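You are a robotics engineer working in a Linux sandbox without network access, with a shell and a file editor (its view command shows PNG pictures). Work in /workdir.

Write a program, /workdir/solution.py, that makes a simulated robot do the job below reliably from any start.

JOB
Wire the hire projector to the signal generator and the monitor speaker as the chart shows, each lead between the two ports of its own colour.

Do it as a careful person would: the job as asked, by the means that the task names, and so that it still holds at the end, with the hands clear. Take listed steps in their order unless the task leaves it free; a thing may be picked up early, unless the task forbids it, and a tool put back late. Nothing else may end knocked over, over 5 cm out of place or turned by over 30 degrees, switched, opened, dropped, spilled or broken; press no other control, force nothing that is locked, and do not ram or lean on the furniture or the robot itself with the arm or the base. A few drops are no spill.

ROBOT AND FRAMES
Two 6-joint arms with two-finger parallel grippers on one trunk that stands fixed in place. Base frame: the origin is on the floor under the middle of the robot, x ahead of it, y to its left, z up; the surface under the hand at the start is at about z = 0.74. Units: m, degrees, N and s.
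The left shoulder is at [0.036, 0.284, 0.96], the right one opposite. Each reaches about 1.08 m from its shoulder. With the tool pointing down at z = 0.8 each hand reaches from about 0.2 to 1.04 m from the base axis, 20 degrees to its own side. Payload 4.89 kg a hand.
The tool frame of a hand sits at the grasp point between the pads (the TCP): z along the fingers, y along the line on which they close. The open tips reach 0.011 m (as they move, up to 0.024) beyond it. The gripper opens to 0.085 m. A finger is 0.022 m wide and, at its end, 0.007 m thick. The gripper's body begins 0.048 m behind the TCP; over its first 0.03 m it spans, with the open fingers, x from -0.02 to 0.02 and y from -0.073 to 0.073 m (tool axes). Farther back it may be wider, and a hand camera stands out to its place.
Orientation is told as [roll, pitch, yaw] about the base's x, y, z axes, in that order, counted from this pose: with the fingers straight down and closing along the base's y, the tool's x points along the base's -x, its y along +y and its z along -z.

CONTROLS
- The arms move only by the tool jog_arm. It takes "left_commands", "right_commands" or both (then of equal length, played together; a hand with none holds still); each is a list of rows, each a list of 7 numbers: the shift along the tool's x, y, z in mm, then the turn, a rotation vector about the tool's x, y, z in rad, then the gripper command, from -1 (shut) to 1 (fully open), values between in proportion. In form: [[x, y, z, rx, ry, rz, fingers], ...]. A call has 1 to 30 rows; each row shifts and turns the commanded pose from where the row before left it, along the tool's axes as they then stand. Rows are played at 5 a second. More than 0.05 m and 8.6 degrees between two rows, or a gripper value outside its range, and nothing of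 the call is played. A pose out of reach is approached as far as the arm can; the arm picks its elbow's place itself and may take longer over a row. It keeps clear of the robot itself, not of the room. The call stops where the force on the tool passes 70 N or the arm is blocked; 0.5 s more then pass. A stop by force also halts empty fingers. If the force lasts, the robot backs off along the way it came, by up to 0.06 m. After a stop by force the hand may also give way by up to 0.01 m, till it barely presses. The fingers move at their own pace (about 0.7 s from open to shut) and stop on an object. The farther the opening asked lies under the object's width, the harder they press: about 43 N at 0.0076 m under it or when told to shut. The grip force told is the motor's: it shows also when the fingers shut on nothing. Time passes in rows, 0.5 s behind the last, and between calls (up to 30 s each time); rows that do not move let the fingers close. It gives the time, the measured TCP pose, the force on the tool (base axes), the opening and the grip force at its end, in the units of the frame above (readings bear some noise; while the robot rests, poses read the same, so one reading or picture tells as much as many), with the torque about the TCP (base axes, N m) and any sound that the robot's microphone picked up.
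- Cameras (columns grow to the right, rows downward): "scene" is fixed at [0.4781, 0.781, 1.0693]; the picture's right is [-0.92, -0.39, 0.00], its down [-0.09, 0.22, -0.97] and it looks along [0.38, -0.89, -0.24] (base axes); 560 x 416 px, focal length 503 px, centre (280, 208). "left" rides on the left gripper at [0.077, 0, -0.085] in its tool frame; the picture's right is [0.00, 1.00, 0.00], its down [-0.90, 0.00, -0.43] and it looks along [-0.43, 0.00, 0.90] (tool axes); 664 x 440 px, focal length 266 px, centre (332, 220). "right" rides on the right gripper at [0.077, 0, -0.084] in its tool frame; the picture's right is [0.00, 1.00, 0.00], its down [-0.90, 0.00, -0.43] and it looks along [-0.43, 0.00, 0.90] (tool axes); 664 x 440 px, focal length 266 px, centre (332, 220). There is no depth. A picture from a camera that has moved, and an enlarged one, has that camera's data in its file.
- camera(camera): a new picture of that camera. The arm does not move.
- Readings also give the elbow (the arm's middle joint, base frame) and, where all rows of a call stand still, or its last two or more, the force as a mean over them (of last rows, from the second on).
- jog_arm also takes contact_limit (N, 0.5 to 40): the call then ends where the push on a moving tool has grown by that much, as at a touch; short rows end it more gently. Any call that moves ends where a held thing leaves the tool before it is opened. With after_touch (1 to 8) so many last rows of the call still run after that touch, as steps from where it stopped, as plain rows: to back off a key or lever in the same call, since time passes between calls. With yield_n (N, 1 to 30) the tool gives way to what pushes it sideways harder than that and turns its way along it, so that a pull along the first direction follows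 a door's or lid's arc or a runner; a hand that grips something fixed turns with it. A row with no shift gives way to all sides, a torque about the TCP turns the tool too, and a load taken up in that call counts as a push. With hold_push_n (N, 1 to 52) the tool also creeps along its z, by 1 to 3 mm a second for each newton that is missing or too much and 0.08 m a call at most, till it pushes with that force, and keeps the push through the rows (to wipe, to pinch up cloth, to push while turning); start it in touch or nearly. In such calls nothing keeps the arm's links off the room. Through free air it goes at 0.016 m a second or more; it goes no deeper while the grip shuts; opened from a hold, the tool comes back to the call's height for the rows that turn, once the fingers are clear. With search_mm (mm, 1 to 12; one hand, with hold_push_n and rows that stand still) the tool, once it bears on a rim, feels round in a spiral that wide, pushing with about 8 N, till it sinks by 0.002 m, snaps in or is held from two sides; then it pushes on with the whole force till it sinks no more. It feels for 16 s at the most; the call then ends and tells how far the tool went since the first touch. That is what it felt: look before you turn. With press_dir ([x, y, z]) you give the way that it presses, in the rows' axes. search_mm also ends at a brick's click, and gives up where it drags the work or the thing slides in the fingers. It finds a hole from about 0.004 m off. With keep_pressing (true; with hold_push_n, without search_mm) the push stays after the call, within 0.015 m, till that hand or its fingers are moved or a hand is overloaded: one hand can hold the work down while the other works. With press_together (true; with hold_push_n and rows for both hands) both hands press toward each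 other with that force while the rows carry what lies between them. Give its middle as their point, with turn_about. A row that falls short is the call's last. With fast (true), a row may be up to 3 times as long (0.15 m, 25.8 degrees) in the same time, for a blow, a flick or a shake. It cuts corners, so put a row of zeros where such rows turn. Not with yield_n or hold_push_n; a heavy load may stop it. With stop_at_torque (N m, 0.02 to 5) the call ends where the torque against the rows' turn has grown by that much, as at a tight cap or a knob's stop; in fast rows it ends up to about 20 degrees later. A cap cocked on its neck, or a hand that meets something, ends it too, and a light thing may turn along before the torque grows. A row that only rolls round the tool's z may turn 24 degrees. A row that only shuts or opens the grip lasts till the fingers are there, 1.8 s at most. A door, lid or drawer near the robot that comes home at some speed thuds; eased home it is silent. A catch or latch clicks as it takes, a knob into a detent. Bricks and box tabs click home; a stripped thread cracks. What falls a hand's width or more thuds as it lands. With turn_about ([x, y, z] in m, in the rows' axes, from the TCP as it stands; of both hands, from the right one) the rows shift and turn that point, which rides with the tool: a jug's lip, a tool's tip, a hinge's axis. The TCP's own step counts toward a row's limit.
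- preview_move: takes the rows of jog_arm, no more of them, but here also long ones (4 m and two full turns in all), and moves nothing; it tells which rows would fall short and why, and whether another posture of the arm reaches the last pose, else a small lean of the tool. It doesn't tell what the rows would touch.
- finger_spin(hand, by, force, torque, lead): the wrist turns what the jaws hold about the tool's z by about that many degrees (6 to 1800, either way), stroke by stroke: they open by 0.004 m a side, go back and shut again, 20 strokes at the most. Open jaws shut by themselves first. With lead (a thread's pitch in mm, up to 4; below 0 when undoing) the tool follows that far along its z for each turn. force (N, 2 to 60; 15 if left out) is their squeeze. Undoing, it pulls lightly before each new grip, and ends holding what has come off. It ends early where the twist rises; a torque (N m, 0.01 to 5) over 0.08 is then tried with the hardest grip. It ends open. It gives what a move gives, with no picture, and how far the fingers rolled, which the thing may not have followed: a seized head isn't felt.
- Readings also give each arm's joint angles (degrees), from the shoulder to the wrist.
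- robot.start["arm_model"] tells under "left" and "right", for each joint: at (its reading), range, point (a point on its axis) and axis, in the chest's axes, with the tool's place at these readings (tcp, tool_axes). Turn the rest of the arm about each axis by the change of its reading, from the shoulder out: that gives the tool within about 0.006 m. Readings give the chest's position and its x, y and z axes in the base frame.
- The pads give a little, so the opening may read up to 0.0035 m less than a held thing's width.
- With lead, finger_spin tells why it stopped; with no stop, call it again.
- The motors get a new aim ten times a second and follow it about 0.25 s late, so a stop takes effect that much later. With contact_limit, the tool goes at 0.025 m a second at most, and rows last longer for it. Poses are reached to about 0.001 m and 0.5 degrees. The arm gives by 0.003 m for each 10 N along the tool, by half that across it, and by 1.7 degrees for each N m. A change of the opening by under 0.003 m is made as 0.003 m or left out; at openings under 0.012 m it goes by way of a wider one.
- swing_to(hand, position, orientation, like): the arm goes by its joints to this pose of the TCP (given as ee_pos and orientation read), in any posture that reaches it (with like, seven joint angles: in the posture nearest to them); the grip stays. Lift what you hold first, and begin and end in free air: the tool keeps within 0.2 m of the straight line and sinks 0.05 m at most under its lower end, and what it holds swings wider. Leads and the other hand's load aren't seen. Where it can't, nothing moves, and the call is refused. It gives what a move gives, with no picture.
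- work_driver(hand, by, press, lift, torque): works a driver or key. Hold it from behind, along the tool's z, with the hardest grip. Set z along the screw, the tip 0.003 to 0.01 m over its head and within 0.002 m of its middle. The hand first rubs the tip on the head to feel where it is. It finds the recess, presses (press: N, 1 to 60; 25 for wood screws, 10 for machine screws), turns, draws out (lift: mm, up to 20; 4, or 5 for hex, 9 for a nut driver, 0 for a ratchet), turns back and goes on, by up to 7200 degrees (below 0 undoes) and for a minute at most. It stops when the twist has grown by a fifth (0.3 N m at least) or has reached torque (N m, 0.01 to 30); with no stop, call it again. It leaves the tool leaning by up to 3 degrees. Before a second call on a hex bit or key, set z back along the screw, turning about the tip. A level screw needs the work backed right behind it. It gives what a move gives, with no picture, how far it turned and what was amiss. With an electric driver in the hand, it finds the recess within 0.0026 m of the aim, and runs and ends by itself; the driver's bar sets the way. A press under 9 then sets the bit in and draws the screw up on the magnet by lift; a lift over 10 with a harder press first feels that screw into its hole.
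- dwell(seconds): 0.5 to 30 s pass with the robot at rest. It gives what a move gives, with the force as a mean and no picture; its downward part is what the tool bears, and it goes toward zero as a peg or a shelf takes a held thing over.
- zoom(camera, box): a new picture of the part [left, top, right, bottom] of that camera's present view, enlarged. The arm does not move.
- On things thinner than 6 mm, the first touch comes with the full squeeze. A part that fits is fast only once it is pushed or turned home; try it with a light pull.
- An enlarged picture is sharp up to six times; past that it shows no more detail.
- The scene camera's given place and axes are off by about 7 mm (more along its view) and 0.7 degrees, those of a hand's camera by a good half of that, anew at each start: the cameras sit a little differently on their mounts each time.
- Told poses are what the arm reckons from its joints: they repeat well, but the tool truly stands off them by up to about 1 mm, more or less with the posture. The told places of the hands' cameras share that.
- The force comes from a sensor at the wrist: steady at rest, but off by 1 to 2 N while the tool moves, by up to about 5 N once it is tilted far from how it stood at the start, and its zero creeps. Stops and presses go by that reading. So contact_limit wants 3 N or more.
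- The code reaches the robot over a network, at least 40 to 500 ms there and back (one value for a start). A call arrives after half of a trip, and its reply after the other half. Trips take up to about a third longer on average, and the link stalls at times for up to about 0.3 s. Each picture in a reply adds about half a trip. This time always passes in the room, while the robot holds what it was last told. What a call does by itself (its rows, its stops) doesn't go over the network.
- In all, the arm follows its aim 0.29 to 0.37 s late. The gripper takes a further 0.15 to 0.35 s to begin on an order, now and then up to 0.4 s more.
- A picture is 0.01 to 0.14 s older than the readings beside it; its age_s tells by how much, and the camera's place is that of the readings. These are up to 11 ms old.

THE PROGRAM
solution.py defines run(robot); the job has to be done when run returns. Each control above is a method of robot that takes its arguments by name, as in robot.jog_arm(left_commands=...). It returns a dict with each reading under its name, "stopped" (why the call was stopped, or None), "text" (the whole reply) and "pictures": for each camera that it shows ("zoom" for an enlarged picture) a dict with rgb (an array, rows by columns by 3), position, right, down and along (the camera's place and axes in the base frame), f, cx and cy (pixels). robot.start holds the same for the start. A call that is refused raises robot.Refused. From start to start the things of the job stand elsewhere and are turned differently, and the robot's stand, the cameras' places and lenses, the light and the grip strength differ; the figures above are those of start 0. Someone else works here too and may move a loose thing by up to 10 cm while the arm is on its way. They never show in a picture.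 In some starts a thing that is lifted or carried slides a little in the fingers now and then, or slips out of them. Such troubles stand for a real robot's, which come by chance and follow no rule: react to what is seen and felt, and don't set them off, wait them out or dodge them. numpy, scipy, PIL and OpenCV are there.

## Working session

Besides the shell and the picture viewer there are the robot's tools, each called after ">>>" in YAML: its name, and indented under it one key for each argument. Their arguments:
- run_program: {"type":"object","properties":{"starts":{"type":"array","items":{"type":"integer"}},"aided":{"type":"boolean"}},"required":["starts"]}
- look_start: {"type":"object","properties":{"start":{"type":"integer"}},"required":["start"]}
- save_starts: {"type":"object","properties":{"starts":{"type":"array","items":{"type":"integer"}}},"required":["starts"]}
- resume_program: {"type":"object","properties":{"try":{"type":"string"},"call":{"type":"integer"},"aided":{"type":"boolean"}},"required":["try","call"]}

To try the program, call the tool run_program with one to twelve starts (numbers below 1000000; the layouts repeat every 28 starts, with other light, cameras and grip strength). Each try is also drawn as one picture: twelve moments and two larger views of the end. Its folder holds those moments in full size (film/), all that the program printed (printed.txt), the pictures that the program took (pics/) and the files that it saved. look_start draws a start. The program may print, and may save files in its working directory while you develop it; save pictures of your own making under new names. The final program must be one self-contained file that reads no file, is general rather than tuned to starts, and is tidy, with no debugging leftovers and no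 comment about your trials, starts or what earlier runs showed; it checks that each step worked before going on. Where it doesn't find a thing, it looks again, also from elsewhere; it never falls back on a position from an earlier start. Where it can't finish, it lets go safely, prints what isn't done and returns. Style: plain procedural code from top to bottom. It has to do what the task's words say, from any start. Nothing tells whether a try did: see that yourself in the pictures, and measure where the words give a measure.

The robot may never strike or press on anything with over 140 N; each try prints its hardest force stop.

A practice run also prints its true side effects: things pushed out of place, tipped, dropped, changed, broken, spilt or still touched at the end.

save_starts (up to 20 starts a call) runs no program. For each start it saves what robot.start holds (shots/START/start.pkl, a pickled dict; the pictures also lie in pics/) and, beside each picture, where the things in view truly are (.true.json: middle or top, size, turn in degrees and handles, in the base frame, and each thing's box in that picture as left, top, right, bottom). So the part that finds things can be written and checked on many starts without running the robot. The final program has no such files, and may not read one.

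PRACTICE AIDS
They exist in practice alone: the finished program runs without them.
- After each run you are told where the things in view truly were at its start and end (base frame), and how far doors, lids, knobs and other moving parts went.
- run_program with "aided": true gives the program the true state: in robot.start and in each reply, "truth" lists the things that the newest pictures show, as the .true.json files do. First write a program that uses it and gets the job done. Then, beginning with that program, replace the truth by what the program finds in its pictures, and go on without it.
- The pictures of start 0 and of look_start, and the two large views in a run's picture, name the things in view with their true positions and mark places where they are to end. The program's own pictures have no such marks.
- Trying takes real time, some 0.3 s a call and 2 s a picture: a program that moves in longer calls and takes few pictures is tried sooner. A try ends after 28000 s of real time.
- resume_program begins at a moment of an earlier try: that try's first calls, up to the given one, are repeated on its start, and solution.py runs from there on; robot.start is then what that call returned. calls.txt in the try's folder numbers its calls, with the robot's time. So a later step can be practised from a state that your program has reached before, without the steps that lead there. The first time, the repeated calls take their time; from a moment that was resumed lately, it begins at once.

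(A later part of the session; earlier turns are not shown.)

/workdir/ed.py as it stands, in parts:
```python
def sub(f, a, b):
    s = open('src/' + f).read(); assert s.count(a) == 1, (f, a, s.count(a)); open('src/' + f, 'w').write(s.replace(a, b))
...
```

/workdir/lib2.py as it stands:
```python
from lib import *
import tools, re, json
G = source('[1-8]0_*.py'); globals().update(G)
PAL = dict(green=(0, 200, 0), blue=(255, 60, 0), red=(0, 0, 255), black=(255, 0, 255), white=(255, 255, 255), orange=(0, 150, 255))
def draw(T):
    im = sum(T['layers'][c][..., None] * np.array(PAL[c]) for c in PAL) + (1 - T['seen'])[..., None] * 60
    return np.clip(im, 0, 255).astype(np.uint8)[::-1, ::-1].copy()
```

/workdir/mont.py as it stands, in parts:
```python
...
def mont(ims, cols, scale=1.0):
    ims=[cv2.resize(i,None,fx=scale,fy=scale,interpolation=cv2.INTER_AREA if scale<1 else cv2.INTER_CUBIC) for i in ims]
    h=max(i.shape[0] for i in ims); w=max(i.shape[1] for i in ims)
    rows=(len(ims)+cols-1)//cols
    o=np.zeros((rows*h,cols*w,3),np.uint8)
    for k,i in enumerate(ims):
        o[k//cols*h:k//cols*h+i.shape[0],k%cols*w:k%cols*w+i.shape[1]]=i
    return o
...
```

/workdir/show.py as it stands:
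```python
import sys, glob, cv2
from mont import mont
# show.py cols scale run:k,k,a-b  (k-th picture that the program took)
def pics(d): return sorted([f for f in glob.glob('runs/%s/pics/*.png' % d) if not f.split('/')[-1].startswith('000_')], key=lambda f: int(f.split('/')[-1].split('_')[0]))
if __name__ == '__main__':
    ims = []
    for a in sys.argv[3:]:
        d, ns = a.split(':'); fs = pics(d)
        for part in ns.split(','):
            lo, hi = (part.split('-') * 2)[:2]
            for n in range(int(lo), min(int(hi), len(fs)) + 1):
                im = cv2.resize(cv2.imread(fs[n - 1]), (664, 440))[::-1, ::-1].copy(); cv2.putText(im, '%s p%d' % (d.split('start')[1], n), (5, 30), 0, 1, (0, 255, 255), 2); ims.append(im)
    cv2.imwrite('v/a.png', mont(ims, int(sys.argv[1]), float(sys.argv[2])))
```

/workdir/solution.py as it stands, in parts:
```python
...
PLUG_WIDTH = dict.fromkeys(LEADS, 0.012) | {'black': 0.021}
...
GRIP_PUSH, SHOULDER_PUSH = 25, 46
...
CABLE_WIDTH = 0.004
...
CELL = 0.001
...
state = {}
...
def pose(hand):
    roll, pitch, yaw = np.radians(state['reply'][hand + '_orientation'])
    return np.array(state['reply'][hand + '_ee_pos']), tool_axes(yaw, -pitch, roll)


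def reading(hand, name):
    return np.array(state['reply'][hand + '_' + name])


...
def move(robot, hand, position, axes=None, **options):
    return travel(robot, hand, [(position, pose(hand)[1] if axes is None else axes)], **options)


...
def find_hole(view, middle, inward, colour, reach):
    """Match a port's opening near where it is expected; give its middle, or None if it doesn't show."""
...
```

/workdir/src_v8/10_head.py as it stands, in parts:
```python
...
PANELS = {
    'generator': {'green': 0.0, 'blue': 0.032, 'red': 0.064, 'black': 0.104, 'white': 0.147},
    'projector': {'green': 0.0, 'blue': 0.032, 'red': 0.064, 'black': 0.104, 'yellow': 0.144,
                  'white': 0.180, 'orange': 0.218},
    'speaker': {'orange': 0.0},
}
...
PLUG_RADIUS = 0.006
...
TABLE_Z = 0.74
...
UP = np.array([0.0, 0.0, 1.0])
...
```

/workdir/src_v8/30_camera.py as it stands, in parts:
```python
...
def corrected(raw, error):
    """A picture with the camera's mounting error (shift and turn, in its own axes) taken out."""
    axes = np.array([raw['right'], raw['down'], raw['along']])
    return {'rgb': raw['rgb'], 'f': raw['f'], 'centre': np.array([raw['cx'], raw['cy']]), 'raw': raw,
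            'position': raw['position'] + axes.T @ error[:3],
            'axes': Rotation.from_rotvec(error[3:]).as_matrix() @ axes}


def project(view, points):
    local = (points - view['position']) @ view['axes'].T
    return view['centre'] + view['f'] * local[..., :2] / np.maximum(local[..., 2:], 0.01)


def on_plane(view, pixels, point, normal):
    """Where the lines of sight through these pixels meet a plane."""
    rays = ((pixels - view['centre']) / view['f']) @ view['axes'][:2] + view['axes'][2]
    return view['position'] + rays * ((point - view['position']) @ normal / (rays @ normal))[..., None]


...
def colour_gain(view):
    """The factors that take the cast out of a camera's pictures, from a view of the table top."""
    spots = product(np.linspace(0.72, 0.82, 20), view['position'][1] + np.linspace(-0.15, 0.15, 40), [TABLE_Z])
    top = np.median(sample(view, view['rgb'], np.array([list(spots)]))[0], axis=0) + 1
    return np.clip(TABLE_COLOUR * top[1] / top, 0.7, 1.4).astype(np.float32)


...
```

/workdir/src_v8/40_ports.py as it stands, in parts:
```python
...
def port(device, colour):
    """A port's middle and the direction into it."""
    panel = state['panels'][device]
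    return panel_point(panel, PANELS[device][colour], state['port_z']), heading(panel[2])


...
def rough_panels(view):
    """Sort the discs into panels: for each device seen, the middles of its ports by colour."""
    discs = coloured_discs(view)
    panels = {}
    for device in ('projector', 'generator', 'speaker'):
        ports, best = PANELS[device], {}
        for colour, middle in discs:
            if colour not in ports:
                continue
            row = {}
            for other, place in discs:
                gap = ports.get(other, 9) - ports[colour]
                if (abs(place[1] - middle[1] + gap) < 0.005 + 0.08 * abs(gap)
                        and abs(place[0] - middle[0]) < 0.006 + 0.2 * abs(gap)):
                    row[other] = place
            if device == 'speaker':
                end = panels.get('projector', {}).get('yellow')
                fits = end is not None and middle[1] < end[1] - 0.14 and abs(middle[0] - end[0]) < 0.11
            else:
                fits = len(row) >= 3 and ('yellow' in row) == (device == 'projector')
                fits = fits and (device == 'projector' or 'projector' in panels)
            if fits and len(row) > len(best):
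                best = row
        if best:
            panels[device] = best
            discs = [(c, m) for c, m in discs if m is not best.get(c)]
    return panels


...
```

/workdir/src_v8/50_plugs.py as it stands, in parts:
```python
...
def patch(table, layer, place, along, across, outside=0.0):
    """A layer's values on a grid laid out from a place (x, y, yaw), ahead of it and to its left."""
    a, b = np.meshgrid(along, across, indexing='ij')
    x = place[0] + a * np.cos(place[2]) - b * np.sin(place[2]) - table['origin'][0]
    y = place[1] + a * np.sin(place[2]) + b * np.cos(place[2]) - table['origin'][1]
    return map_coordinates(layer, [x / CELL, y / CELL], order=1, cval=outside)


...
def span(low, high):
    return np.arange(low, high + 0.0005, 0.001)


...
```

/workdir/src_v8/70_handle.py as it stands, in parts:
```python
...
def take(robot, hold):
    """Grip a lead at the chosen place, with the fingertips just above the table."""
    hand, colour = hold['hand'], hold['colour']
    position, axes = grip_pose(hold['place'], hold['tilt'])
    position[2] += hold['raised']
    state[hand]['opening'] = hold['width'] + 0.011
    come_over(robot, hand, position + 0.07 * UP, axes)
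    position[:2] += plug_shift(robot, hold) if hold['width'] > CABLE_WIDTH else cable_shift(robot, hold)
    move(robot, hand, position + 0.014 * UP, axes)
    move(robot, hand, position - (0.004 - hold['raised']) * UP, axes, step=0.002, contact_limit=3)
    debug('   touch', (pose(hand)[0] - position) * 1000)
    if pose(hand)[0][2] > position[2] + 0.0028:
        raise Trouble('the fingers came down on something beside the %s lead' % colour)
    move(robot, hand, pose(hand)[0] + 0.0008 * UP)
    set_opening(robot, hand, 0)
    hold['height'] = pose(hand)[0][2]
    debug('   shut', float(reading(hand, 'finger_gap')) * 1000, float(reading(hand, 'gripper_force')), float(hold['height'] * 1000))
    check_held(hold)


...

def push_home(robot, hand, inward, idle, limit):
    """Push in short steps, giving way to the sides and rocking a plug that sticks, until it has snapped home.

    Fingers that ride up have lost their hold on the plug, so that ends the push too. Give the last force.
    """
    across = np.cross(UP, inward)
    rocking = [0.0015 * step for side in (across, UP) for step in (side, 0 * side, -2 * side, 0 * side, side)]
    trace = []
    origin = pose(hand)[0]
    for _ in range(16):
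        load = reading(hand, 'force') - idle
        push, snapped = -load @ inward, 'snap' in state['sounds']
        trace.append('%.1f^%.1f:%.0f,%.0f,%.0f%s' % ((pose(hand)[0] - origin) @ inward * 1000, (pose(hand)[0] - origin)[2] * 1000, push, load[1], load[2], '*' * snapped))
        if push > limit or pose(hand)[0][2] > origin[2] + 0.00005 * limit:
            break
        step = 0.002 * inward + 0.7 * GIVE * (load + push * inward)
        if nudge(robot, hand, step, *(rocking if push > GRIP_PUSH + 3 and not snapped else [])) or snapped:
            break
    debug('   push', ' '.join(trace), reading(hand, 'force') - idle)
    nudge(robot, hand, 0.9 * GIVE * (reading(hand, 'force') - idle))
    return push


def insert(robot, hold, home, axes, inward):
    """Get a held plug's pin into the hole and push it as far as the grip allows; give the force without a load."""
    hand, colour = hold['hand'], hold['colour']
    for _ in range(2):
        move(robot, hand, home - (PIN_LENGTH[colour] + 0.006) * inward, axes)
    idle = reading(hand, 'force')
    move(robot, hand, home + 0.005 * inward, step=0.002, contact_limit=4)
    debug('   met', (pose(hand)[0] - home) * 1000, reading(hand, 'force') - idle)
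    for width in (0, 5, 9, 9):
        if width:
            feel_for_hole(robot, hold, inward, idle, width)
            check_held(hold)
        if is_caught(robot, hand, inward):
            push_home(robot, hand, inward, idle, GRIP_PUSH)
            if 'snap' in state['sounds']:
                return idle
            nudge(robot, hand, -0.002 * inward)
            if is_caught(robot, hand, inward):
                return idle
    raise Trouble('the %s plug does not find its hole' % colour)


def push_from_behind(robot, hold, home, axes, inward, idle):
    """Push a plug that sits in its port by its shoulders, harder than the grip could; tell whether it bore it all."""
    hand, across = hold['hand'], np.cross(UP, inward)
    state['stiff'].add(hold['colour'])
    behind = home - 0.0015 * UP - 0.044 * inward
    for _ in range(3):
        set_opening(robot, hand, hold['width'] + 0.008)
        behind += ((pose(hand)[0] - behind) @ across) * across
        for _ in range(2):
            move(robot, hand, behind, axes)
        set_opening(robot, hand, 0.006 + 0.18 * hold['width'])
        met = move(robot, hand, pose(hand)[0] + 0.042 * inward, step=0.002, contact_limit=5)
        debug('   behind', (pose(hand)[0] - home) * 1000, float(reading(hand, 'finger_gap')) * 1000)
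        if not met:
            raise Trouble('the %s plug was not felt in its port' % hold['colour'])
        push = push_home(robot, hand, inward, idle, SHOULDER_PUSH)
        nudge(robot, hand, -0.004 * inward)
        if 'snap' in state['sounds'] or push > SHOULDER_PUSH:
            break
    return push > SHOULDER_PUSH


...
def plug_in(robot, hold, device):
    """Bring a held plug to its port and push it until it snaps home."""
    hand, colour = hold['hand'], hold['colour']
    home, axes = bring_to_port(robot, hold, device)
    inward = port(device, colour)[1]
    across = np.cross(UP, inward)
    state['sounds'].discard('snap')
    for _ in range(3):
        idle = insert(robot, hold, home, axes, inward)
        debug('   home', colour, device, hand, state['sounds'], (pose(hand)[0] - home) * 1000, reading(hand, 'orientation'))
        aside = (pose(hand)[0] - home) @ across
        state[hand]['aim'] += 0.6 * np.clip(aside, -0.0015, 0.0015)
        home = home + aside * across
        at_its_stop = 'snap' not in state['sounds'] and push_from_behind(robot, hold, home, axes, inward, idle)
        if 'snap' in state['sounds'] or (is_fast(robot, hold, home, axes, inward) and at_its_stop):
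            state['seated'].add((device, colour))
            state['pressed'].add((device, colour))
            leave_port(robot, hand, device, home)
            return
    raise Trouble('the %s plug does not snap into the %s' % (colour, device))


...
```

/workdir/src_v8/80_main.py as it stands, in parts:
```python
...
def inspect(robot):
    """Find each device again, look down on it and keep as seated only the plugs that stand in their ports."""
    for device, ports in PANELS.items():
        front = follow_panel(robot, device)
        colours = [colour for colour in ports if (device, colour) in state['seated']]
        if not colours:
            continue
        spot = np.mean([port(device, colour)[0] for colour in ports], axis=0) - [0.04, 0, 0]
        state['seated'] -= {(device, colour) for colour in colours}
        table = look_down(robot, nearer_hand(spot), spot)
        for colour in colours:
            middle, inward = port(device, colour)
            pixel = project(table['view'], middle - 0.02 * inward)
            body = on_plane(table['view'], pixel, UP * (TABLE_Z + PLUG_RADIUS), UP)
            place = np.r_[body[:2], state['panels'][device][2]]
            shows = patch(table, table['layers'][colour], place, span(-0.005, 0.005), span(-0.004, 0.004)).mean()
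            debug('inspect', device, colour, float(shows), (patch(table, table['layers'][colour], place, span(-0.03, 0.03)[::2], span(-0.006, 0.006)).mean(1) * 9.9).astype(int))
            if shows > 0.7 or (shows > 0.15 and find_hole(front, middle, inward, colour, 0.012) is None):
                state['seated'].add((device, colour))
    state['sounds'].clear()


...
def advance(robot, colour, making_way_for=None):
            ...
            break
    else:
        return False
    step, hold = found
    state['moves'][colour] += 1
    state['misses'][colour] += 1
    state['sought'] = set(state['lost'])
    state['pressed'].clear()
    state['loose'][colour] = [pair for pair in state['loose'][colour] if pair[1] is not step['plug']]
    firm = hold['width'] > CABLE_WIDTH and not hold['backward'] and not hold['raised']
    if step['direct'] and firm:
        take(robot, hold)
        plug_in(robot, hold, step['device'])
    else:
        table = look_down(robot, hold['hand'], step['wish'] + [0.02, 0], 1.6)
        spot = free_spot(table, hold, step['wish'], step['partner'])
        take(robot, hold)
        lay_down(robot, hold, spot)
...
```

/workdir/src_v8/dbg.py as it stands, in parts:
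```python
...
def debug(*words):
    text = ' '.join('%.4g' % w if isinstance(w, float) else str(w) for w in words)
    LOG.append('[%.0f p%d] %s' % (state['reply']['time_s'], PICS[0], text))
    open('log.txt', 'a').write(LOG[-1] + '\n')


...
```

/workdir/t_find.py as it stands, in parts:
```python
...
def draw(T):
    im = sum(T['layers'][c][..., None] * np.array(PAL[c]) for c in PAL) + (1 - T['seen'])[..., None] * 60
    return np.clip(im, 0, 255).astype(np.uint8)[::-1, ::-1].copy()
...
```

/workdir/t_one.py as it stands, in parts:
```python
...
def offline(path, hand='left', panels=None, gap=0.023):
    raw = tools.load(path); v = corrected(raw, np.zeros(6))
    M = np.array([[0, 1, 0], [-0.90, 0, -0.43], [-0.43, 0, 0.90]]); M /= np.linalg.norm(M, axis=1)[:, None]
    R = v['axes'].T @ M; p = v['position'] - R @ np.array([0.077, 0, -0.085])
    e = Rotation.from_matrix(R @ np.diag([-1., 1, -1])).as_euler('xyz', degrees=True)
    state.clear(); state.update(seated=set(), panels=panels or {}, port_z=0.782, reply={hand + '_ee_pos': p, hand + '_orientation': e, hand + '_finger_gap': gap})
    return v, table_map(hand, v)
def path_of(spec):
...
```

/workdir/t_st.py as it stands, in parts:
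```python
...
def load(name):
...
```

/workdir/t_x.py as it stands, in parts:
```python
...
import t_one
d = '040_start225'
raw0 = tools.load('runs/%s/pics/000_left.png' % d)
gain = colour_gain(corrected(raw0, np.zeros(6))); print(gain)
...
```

```bash
cd /workdir && cat t_one.py && python t_x.py && grep -h "^inspect" runs/03[4-7]*/printed.txt | awk '{print $4}' | sort -n | awk '{a[NR]=$1} END{print NR; for(i=1;i<=40&&i<=NR;i++) printf "%s ", a[i]; print ""}'
```

```text
from lib2 import *
import show
def offline(path, hand='left', panels=None, gap=0.023):
    raw = tools.load(path); v = corrected(raw, np.zeros(6))
    M = np.array([[0, 1, 0], [-0.90, 0, -0.43], [-0.43, 0, 0.90]]); M /= np.linalg.norm(M, axis=1)[:, None]
    R = v['axes'].T @ M; p = v['position'] - R @ np.array([0.077, 0, -0.085])
    e = Rotation.from_matrix(R @ np.diag([-1., 1, -1])).as_euler('xyz', degrees=True)
    state.clear(); state.update(seated=set(), panels=panels or {}, port_z=0.782, reply={hand + '_ee_pos': p, hand + '_orientation': e, hand + '_finger_gap': gap})
    return v, table_map(hand, v)
def path_of(spec):
    if ':' not in spec: return spec
    d, n = spec.split(':'); return show.pics(d)[int(n) - 1]
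if __name__ == '__main__':
    ims = []
    for f in sys.argv[1:]:
        v, T = offline(path_of(f))
        for c in LEADS: print(c, [(p.round(3), round(s, 2)) for s, p in find_plugs(T, c)])
        im = draw(T); k = 440 / max(im.shape[0], im.shape[1] * 440 / 664); im = cv2.resize(im, None, fx=k, fy=k)
        ims.append(cv2.copyMakeBorder(im, 0, max(440 - im.shape[0], 0), 0, max(664 - im.shape[1], 0), 0)[:440, :664])
    cv2.imwrite('v/a.png', mont(ims, 2, 1))
[0.8521511 1.        1.2056338]
101 green 0.95 0.95 0.95 None [[[ 31.  67.  36.]
  [123. 111.  87.]]]
101 blue 0.95 0.95 0.95 None [[[ 32.  51.  94.]
  [123. 111.  87.]]]
101 red 0.95 0.95 0.95 None [[[149.  45.  39.]
  [122. 110.  87.]]]
101 black 0.39 0.95 0.39 None [[[ 22.  21.  18.]
  [123. 110.  86.]]]
101 white 0.31 0.31 0.31 None [[[211. 219. 229.]
  [120. 108.  84.]]]
145 green 0.93 0.94 0.93 None [[[ 29.  66.  33.]
  [132. 119.  94.]]]
145 blue 0.94 0.94 0.94 None [[[ 34.  50.  93.]
  [132. 119.  94.]]]
145 red 0.94 0.94 0.94 None [[[151.  45.  41.]
  [129. 115.  91.]]]
145 black 0.49 0.94 0.49 None [[[ 23.  22.  20.]
  [128. 116.  90.]]]
145 white 0.3 0.3 0.3 None [[[216. 230. 246.]
  [126. 113.  89.]]]
0
```

```bash
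cd /workdir && cat > t_y.py <<'EOF'
from t_one import *
import t_one
d = '040_start225'
raw0 = tools.load('runs/%s/pics/000_left.png' % d)
gain = colour_gain(corrected(raw0, np.zeros(6))); print(gain)
_load = tools.load
tools.load = lambda p: (lambda r: dict(r, rgb=r['rgb'] * gain))(_load(p))
panels = {'generator': np.array([0.884, 0.286, 0.0]), 'projector': np.array([0.884, 0.054, 0.0]), 'speaker': np.array([0.884, -0.3, 0])}
ims = []
for n in (101, 145):
    v, T = offline(path_of('%s:%d' % (d, n)), 'left', panels)
    for colour in PANELS['generator']:
        middle, inward = port('generator', colour)
        out = []
        for back in (0.02, 0.022, 0.024, 0.026):
            body = on_plane(v, project(v, middle - back * inward), UP * (TABLE_Z + PLUG_RADIUS), UP); place = np.r_[body[:2], 0]
            f = lambda L: round(float(patch(T, L, place, span(-0.005, 0.005), span(-0.004, 0.004)).mean()), 2)
            out.append((f(T['layers'][colour]), f(T['seen'])))
        print(n, colour, out)
    im = cv2.cvtColor(np.clip(v['rgb'], 0, 255).astype(np.uint8), cv2.COLOR_RGB2BGR)
    for colour in PANELS['generator']:
        middle, inward = port('generator', colour)
        for back in (0, 0.02): cv2.circle(im, tuple(int(x) for x in project(v, middle - back * inward)), 2, (0, 255, 255), -1)
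    ims += [im, cv2.resize(draw(T), (664, 440))]
cv2.imwrite('v/a.png', mont(ims, 2, 1.2))
EOF
python t_y.py; grep -n "def find_hole" -A48 src/40_ports.py
```

```text
[0.8521511 1.        1.2056338]
101 green [(0.95, 0.95), (1.0, 1.0), (1.0, 1.0), (1.0, 1.0)]
101 blue [(0.95, 0.95), (1.0, 1.0), (1.0, 1.0), (1.0, 1.0)]
101 red [(0.95, 0.95), (1.0, 1.0), (1.0, 1.0), (1.0, 1.0)]
101 black [(0.39, 0.95), (0.48, 1.0), (0.51, 1.0), (0.5, 1.0)]
101 white [(0.31, 0.31), (0.51, 0.51), (0.72, 0.72), (0.92, 0.92)]
145 green [(0.93, 0.94), (1.0, 1.0), (1.0, 1.0), (1.0, 1.0)]
145 blue [(0.94, 0.94), (1.0, 1.0), (1.0, 1.0), (1.0, 1.0)]
145 red [(0.94, 0.94), (1.0, 1.0), (1.0, 1.0), (1.0, 1.0)]
145 black [(0.49, 0.94), (0.62, 1.0), (0.67, 1.0), (0.64, 1.0)]
145 white [(0.3, 0.3), (0.51, 0.51), (0.71, 0.71), (0.92, 0.92)]
65:def find_hole(view, middle, inward, colour, reach):
66-    """Match a port's opening near where it is expected; give its middle, or None if it doesn't show."""
67-    if not in_picture(view, middle, 15):
68-        return None
69-    cell, across = 0.0002, np.cross(UP, inward)
70-    half = np.array([50, 25] if colour == 'black' else [24, 24])
71-    spread = int(reach / cell)
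72-    wide, high = np.meshgrid(*[np.arange(-n, n + 1) * cell for n in half])
73-    if colour == 'black':
74-        pattern = np.exp(-(np.maximum(np.abs(wide) - 0.0081, np.abs(high) - 0.0033) / 0.0005) ** 2)
75-    else:
76-        pattern = ramp(np.hypot(wide, high), 0.0019, 0.0025)
77-    wide, high = np.meshgrid(*[np.arange(-n, n + 1) * cell for n in half + spread])
78-    face = np.log(sample(view, view['rgb'], middle + wide[..., None] * across + high[..., None] * UP).max(2) + 10)
79-    match = cv2.matchTemplate(blur(face, 1.5) - blur(face, 8), blur(pattern, 1.5) - blur(pattern, 8),
80-                              cv2.TM_CCOEFF_NORMED)
81-    i, j = np.array(np.unravel_index(match[1:-1, 1:-1].argmax(), match[1:-1, 1:-1].shape)) + 1
82-    if match[i, j] < (0.5 if colour == 'black' else 0.7):
83-        return None
84-    shift = [k - spread + np.clip((a - c) / min(2 * (a - 2 * b + c), -1e-9), -1, 1)
85-             for k, (a, b, c) in ((j, match[i, j - 1:j + 2]), (i, match[i - 1:i + 2, j]))]
86-    hole = middle + cell * (shift[0] * across + shift[1] * UP)
87-    if colour in HUES:
88-        ring = hole + 0.0045 * np.array([[UP, -UP, across, -across]])
89-        hue = cv2.cvtColor(sample(view, view['rgb'], ring) / 255, cv2.COLOR_RGB2HSV)[0, :, 0]
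90-        if np.median(hue_offset(hue, colour)) > 15:
91-            return None
92-    return hole
93-
94-
95-def sight_ports(hand, view, reach):
96-    """All ports that show in a picture, as (picture, device, colour, pixel, weight)."""
97-    sightings = []
98-    for device in NEAR_DEVICES[hand]:
99-        for colour in PANELS[device]:
100-            hole = find_hole(view, *port(device, colour), colour, reach)
101-            if hole is not None:
102-                sightings.append((view['raw'], device, colour, project(view, hole), 1.0))
103-    return sightings
104-
105-
106-def adjust(hand, sightings):
107-    """Fit the camera's mounting error and the panels' places to all sightings; give the median misfit."""
108-    devices = NEAR_DEVICES[hand]
109-    start = np.r_[state[hand]['error'], state['port_z'], np.ravel([state['panels'][device] for device in devices])]
110-    pictures = {id(raw): raw for raw, *_ in sightings}
111-
112-    def misfits(x):
113-        views = {key: corrected(raw, x[:6]) for key, raw in pictures.items()}
```

View /workdir/v/a.png

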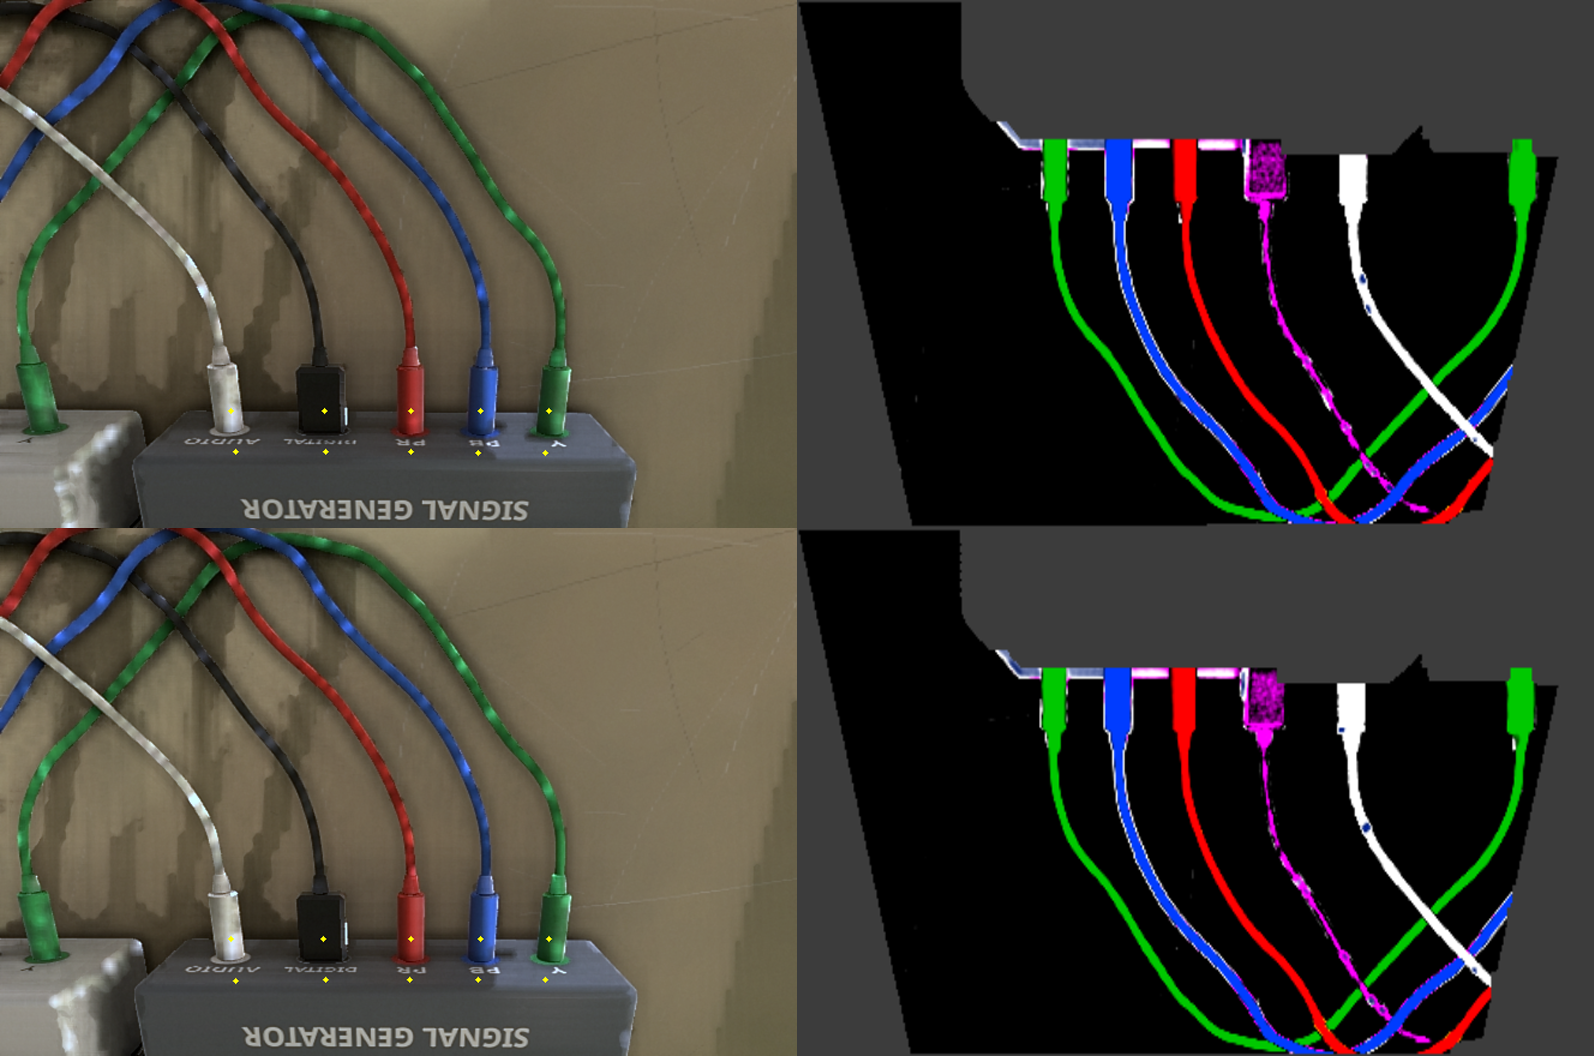

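```bash
cd /workdir && cat runs/040_start224/printed.txt | cut -c1-200; cat runs/039_start220/printed.txt | cut -c1-200; cat src/60_holds.py
```

```text
Looking again, because the fingers came down on something beside the blue lead
Looking again, because the fingers came down on something beside the blue lead
Looking again, because the fingers came down on something beside the blue lead
Looking again, because the fingers came down on something beside the blue lead
Looking again, because the fingers came down on something beside the green lead
Looking again, because the fingers came down on something beside the green lead
All six leads are plugged in at both ends.
Looking again, because the fingers came down on something beside the green lead
All six leads are plugged in at both ends.


# ---------------------------------------------------------------- choosing where to grip and where to lay down

def open_ends(colour):
    return [device for device in LEADS[colour] if (device, colour) not in state['seated']]


def depth_under(colour, point):
    """How far a point lies inside the bow in which a lead hangs once both its ends are in."""
    first, second = [port(device, colour)[0] for device in LEADS[colour]]
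    middle = (first + second) / 2
    aside = abs(point[1] - middle[1])
    return min(first[1] - middle[1] + 0.02 - aside, point[0] - middle[0] + 0.17 - 0.8 * max(aside - 0.06, 0))


def is_enclosed(point):
    return any(depth_under(colour, point) > 0 for colour in LEADS if not open_ends(colour))


def grip_back(tilt):
    """How far the TCP stands behind a plug's middle when the tilted pads hold the rear part of its body."""
    return 0.014 + 0.022 * np.sin(tilt) - 0.011 * np.cos(tilt) - 0.004 * np.tan(tilt)


def grip_pose(place, tilt):
    """The tool's pose with its fingertips on the table at a place."""
    height = 0.022 * np.cos(tilt) + 0.011 * abs(np.sin(tilt)) + 0.0014
    return np.array([place[0], place[1], TABLE_Z + height]), tool_axes(place[2], tilt)


def has_room(hand, position, axes):
    """Whether the arm reaches a pose and its gripper stays clear of the cases and the seated plugs."""
    points = [point for x0, x1, half, z0, z1 in GRIPPER
              for point in product(np.linspace(x0, x1, 5), np.linspace(-half, half, 9), np.linspace(z0, z1, 4))]
    points = position + np.array(points) @ axes.T
    for origin, box_axes, low, high in solids():
        local = (points - origin) @ box_axes.T
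        if np.any(np.all((local < high) & (local > [*low[:2], -1]), axis=1)):
            return False
    return spare_reach(hand, position, axes) > 0.008 and spare_reach(hand, np.r_[position[:2], SAFE_Z], axes) > -0.02


def clutter(table, place, along, inner, outer):
    """The area in mm2 that is not bare table in two strips, one on each side of a place."""
    across = np.r_[-span(inner, outer), span(inner, outer)]
    return patch(table, table['any'] + 1 - table['seen'], place, span(*along), across, 1.0).sum()


def is_crossed(table, colour, place, along, half):
    others = sum(table['layers'][other] for other in TINTS if other != colour)
    return patch(table, others, place, span(*along), span(-half, half)).sum() > 12


def lies_free(table, colour, plug):
    """Whether the fingers can come down beside a plug and take nothing else with it."""
    half = PLUG_WIDTH[colour] / 2
    beside = clutter(table, plug, (-0.02, 0.012), half + 0.003, half + 0.013)
    in_front = clutter(table, plug, (0.016, 0.024), half + 0.001, half + 0.005)
    debug('   free?', colour, plug, float(beside), float(in_front))
    return beside + in_front < 15 and not is_crossed(table, colour, plug, (-0.018, 0.024), half + 0.002)


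def raised_grip(table, colour, plug):
    """How far ahead of its middle a plug can be taken with the fingertips raised, or None.

    Nothing may lie across it, and nothing thicker than a cable where the fingers would come down.
    """
    half = PLUG_WIDTH[colour] / 2
    thick = cv2.morphologyEx(table['any'] + 1 - table['seen'], cv2.MORPH_OPEN, np.ones((9, 9)))
    along, strips = span(-0.012, 0.012), np.outer([-1, 1], span(half + 0.005, half + 0.013)).ravel()
    beside, shift = min((patch(table, thick, ahead(plug, shift), along, strips, 1.0).sum() + 500 * abs(shift), shift)
                        for shift in (-0.006, 0, 0.006, 0.012))
    dark = patch(table, table['layers']['black'], plug, span(-0.014, 0.014), span(0.002 - half, half - 0.002)).sum()
    debug('   top?', float(beside), shift, float(dark))
    crossed = (dark > 15 and colour != 'black') or is_crossed(table, colour, plug, (-0.014, 0.014), half - 0.002)
    return None if crossed or beside > 40 else shift


def trace_cable(table, colour, plug):
    """Places on the cable behind a plug, 5 mm apart from 30 mm on, each heading toward the plug."""
    filled = 0.6 * table['layers'][colour] + 0.4 * table['any'] + 0.35 * (table['framed'] - table['seen'])
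    places = [ahead(plug, -0.02)]
    for _ in range(42):
        turns = np.linspace(-0.45, 0.45, 19)
        fits = [patch(table, filled, places[-1] + [0, 0, turn], span(-0.012, -0.002), span(-0.001, 0.001)).mean()
                - 0.1 * abs(turn) for turn in turns]
        if max(fits) < 0.3:
            break
        places.append(ahead(places[-1] + [0, 0, turns[np.argmax(fits)]], -0.005))
    return [np.r_[middle[:2], np.arctan2(*(front - back)[1::-1])]
            for front, middle, back in zip(places, places[2:], places[4:])]


def shows_cable(table, colour, place, length):
    return patch(table, table['layers'][colour], place, span(-length / 2, length / 2), span(-0.002, 0.002)).max(1)


def cable_height(tables, colour, place):
    """How high a cable lies over the level of two maps, from how far it shifts between them."""
    across = span(-0.007, 0.007)
    offsets, slants = [], []
    for table in tables:
        shows = patch(table, table['layers'][colour], place, span(-0.003, 0.003), across).mean(0)
        offsets.append(shows @ across / (shows.sum() + 1e-6))
        slants.append(seen_from(place, table['view']['position'])[1] / (table['view']['position'][2] - TABLE_Z))
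    return (offsets[0] - offsets[1]) / (slants[1] - slants[0])


def find_hold(table, colour, plug, hands, tilt):
    """The best way to take a plug: by its body if that lies free, or else by its cable, as near as can be.

    A body that lies on or beside cables can also be taken with the fingertips raised above them.
    """
    cable = trace_cable(table, colour, plug)
    options = [(place, CABLE_WIDTH, 0.03 + 0.005 * number, 0) for number, place in enumerate(cable)
               if number > 1 and not is_enclosed(place) and shows_cable(table, colour, place, 0.02).mean() > 0.5
               and clutter(table, place, (-0.013, 0.013), 0.005, 0.015) < 15
               and not is_crossed(table, colour, place, (-0.013, 0.013), 0.005)]
    covered = any(shows_cable(table, colour, place, 0.006).min() < 0.3 for place in cable[:24] if is_enclosed(place))
    shift = raised_grip(table, colour, plug)
    if lies_free(table, colour, plug):
        body = (ahead(plug, -grip_back(tilt)), PLUG_WIDTH[colour], grip_back(tilt), 0)
        options.insert(len(options) if covered else 0, body)
    elif shift is not None:
        near = sum(covered or behind < STIFF_LENGTH for _, _, behind, _ in options)
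        options.insert(near, (ahead(plug, shift), PLUG_WIDTH[colour], -shift, CABLE_WIDTH))
    holds = []
    for place, width, behind, raised in options:
        leans = (0,) if raised else (0, tilt) if width == CABLE_WIDTH else (tilt,)
        for backward, lean, hand in product((False, True), leans, hands):
            grip = np.r_[place[:2], (place[2] + np.pi * (1 + backward)) % (2 * np.pi) - np.pi]
            if abs(grip[2]) < np.radians(75 if backward else 135) and has_room(hand, *grip_pose(grip, lean)):
                holds.append({'hand': hand, 'colour': colour, 'plug': plug, 'place': grip, 'tilt': lean,
                              'width': width, 'behind': behind, 'backward': backward, 'raised': raised})
                break
    return holds[3 * max(state['misses'][colour] - 1, 0) % len(holds)] if holds else None


def laying_place(hold, spot):
    """The place of the hand that lays a plug at a spot; held from the front, the plug is left lying crosswise."""
    if not hold['backward']:
        return ahead(spot, -hold['behind'])
    if hold['behind'] > STIFF_LENGTH:
        return np.r_[ahead(spot, -hold['behind'])[:2], hold['place'][2]]
    return ahead(np.r_[spot[:2], -np.copysign(np.radians(100), spot[2])], hold['behind'])


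def free_spot(table, hold, wish, partner):
    """A place for a plug near the wished one: on bare table, in its cable's reach and under no other lead's bow.

    It heads away from the lead's other end, so that the cable doesn't spring when it is let go.
    """
    colour, hand = hold['colour'], hold['hand']
    taken = table['any'] - 0.7 * table['layers'][colour] + 1 - table['seen']
    bows = [other for number, other in enumerate(LEADS) if number < list(LEADS).index(colour) or not open_ends(other)]
    front = state['panels']['projector'][0]
    along, across = span(-0.035, 0.035)[::2], span(-0.03, 0.03)[::2]
    spots = []
    for x, y in product(np.arange(front - 0.225, front - 0.035, 0.01), wish[1] + np.arange(-0.12, 0.121, 0.01)):
        dragged = np.arctan2(hold['plug'][1] - y, max(hold['plug'][0] - x, 0.02))
        spot = np.array([x, y, dragged if hold['behind'] > STIFF_LENGTH else np.clip(5 * (y - partner[1]), -0.8, 0.8)])
        place = laying_place(hold, spot)
        cost = patch(table, taken, spot, along, across, 1.0).sum() / 8
        cost += patch(table, taken, (x, y, 0), along, span(*sorted([0, wish[1] - y]))[::2], 1.0).sum() / 16
        cost += patch(table, taken, place, along / 3, across / 2, 1.0).sum() / 24
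        cost += 100 * np.linalg.norm(spot[:2] - wish[:2]) + 5000 * max(front - 0.275 - place[0], 0)
        cost += 1000 * max([0] + [depth_under(other, ahead(spot, 0.035)) for other in bows])
        cost += 500 * max(np.linalg.norm(ahead(spot, -0.025)[:2] - partner[:2]) - EASY_SPAN + 0.02, 0)
        if len(open_ends(colour)) == 2:
            cost += 500 * max(0.05 - (y - partner[1]) * np.sign(wish[1] - partner[1]), 0)
        elif np.linalg.norm(place[:2] - partner[:2]) > CABLE_LENGTH - hold['behind'] - 0.06:
            continue
        spots.append((cost, spot))
    for cost, spot in sorted(spots, key=lambda pair: pair[0]):
        if all(has_room(hand, *grip_pose(ahead(laying_place(hold, spot), way), hold['tilt'])) for way in (0, 0.03)):
            debug('   spot', spot, 'wish', wish, float(cost))
            return spot
    raise Trouble('there is no room to lay the %s plug' % colour)
```

```bash
cd /workdir && cp -r src src_v8_keep && cat > e1.py <<'EOF'
from ed import *
sub('80_main.py', """    state['loose'][colour] = [pair for pair in state['loose'][colour] if pair[1] is not step['plug']]
""", """    # The lead's other end may be dragged along, so any fresh sight of it has to outrank the remembered one.
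    state['loose'][colour] = [(min(score, 0.65), plug) for score, plug in state['loose'][colour]
                              if plug is not step['plug']]
""")
s = open('src/80_main.py').read()
a = s.index("            shows = patch(table, table['layers'][colour], place, span(-0.005, 0.005), span(-0.004, 0.004)).mean()")
b = s.index("                state['seated'].add((device, colour))")
s = s[:a] + """            across = span(-0.4 * PLUG_WIDTH[colour], 0.4 * PLUG_WIDTH[colour])
            width = CELL * patch(table, table['layers'][colour], place, span(-0.005, 0.005), across).mean(0).sum()
            debug('inspect', device, colour, float(width * 1000))
            hole_is_covered = find_hole(front, middle, inward, colour, 0.012) is None
            if width > CABLE_WIDTH * (0.4 if hole_is_covered else 1.6):
""" + s[b:]
open('src/80_main.py', 'w').write(s)

sub('70_handle.py', """    move(robot, hand, position - (0.004 - hold['raised']) * UP, axes, step=0.002, contact_limit=3)
    debug('   touch', (pose(hand)[0] - position) * 1000)
    if pose(hand)[0][2] > position[2] + 0.0028:
        raise""", """    for _ in range(2):
        move(robot, hand, position - (0.004 - hold['raised']) * UP, axes, step=0.002, contact_limit=3)
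        debug('   touch', (pose(hand)[0] - position) * 1000, reading(hand, 'force'))
        if pose(hand)[0][2] < position[2] + 0.0028:
            break
    else:
        raise""")
sub('70_handle.py', """def push_home(robot, hand, inward, idle, limit):
    \"\"\"Push in short steps, giving way to the sides and rocking a plug that sticks, until it has snapped home.
""", """def push_home(robot, hand, inward, idle, limit, rock=False):
    \"\"\"Push in short steps and give way to the sides until the plug has snapped home; if asked, rock one that sticks.
""")
sub('70_handle.py', "rocking if push > GRIP_PUSH + 3 and not snapped else", "rocking if rock and push > GRIP_PUSH + 3 and not snapped else")
sub('70_handle.py', "def push_from_behind(robot, hold, home, axes, inward, idle):", "def push_from_behind(robot, hold, home, axes, inward, idle, rock=False):")
sub('70_handle.py', "push = push_home(robot, hand, inward, idle, SHOULDER_PUSH)", "push = push_home(robot, hand, inward, idle, SHOULDER_PUSH, rock)")
sub('70_handle.py', "and push_from_behind(robot, hold, home, axes, inward, idle)\n        if 'snap'", "and push_from_behind(robot, hold, home, axes, inward, idle, True)\n        if 'snap'")
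EOF
python e1.py && sh build.sh final && python lint.py; awk 'length>120' solution.py; diff final_038.py solution.py
```

```text
unused top run
857,858c857,861
<     move(robot, hand, position - (0.004 - hold['raised']) * UP, axes, step=0.002, contact_limit=3)
<     if pose(hand)[0][2] > position[2] + 0.0028:
---
>     for _ in range(2):
>         move(robot, hand, position - (0.004 - hold['raised']) * UP, axes, step=0.002, contact_limit=3)
>         if pose(hand)[0][2] < position[2] + 0.0028:
>             break
>     else:
972,973c975,976
< def push_home(robot, hand, inward, idle, limit):
<     """Push in short steps, giving way to the sides and rocking a plug that sticks, until it has snapped home.
---
> def push_home(robot, hand, inward, idle, limit, rock=False):
>     """Push in short steps and give way to the sides until the plug has snapped home; if asked, rock one that sticks.
986c989
<         if nudge(robot, hand, step, *(rocking if push > GRIP_PUSH + 3 and not snapped else [])) or snapped:
---
>         if nudge(robot, hand, step, *(rocking if rock and push > GRIP_PUSH + 3 and not snapped else [])) or snapped:
1013c1016
< def push_from_behind(robot, hold, home, axes, inward, idle):
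---
> def push_from_behind(robot, hold, home, axes, inward, idle, rock=False):
1027c1030
<         push = push_home(robot, hand, inward, idle, SHOULDER_PUSH)
---
>         push = push_home(robot, hand, inward, idle, SHOULDER_PUSH, rock)
1068c1071
<         at_its_stop = 'snap' not in state['sounds'] and push_from_behind(robot, hold, home, axes, inward, idle)
---
>         at_its_stop = 'snap' not in state['sounds'] and push_from_behind(robot, hold, home, axes, inward, idle, True)
1154,1155c1157,1160
<             shows = patch(table, table['layers'][colour], place, span(-0.005, 0.005), span(-0.004, 0.004)).mean()
<             if shows > 0.7 or (shows > 0.15 and find_hole(front, middle, inward, colour, 0.012) is None):
---
>             across = span(-0.4 * PLUG_WIDTH[colour], 0.4 * PLUG_WIDTH[colour])
>             width = CELL * patch(table, table['layers'][colour], place, span(-0.005, 0.005), across).mean(0).sum()
>             hole_is_covered = find_hole(front, middle, inward, colour, 0.012) is None
>             if width > CABLE_WIDTH * (0.4 if hole_is_covered else 1.6):
1267c1272,1274
<     state['loose'][colour] = [pair for pair in state['loose'][colour] if pair[1] is not step['plug']]
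---
>     # The lead's other end may be dragged along, so any fresh sight of it has to outrank the remembered one.
>     state['loose'][colour] = [(min(score, 0.65), plug) for score, plug in state['loose'][colour]
>                               if plug is not step['plug']]
```

```bash
cd /workdir && cat > e1.py <<'EOF'
from ed import *
sub('70_handle.py', """        at_its_stop = 'snap' not in state['sounds'] and push_from_behind(robot, hold, home, axes, inward, idle, True)
""", """        snapped = 'snap' in state['sounds']
        at_its_stop = not snapped and push_from_behind(robot, hold, home, axes, inward, idle, rock=True)
""")
EOF
python e1.py && sh build.sh final && python lint.py; awk 'length>120' solution.py; cp solution.py final_041.py
cat > t_y.py <<'EOF'
from t_one import *
import t_one
d = '040_start225'
raw0 = tools.load('runs/%s/pics/000_left.png' % d)
gain = colour_gain(corrected(raw0, np.zeros(6)))
_load = tools.load
tools.load = lambda p: (lambda r: dict(r, rgb=r['rgb'] * gain))(_load(p))
panels = {'generator': np.array([0.877, 0.286, 0.0]), 'projector': np.array([0.877, 0.054, 0.0]), 'speaker': np.array([0.877, -0.3, 0])}
for n in (101, 145):
    v, T = offline(path_of('%s:%d' % (d, n)), 'left', panels)
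    for colour in PANELS['generator']:
        middle, inward = port('generator', colour)
        out = []
        for back in (0.02, 0.06):
            body = on_plane(v, project(v, middle - back * inward), UP * (TABLE_Z + PLUG_RADIUS), UP); place = np.r_[body[:2], 0]
            across = span(-0.4 * PLUG_WIDTH[colour], 0.4 * PLUG_WIDTH[colour])
            out.append(round(1000 * CELL * float(patch(T, T['layers'][colour], place, span(-0.005, 0.005), across).mean(0).sum()), 1))
        print(n, colour, 'plug / cable width mm', out)
EOF
python t_y.py; grep -n "debug\|print(" solution.py
```

```text
unused top run
101 green plug / cable width mm [10.6, 4.6]
101 blue plug / cable width mm [11.0, 4.8]
101 red plug / cable width mm [10.8, 4.4]
101 black plug / cable width mm [9.5, 2.3]
101 white plug / cable width mm [11.0, 3.9]
145 green plug / cable width mm [10.6, 4.5]
145 blue plug / cable width mm [11.0, 4.6]
145 red plug / cable width mm [11.0, 4.6]
145 black plug / cable width mm [10.2, 1.3]
145 white plug / cable width mm [11.0, 4.8]
1324:            print('Looking again, because', trouble)
1339:        print('Stopping, because', trouble)
1345:            print('The %s hand is not parked, because %s' % (hand, trouble))
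1347:    print('Not done: ' + ', '.join(missing) if missing else 'All six leads are plugged in at both ends.')
```

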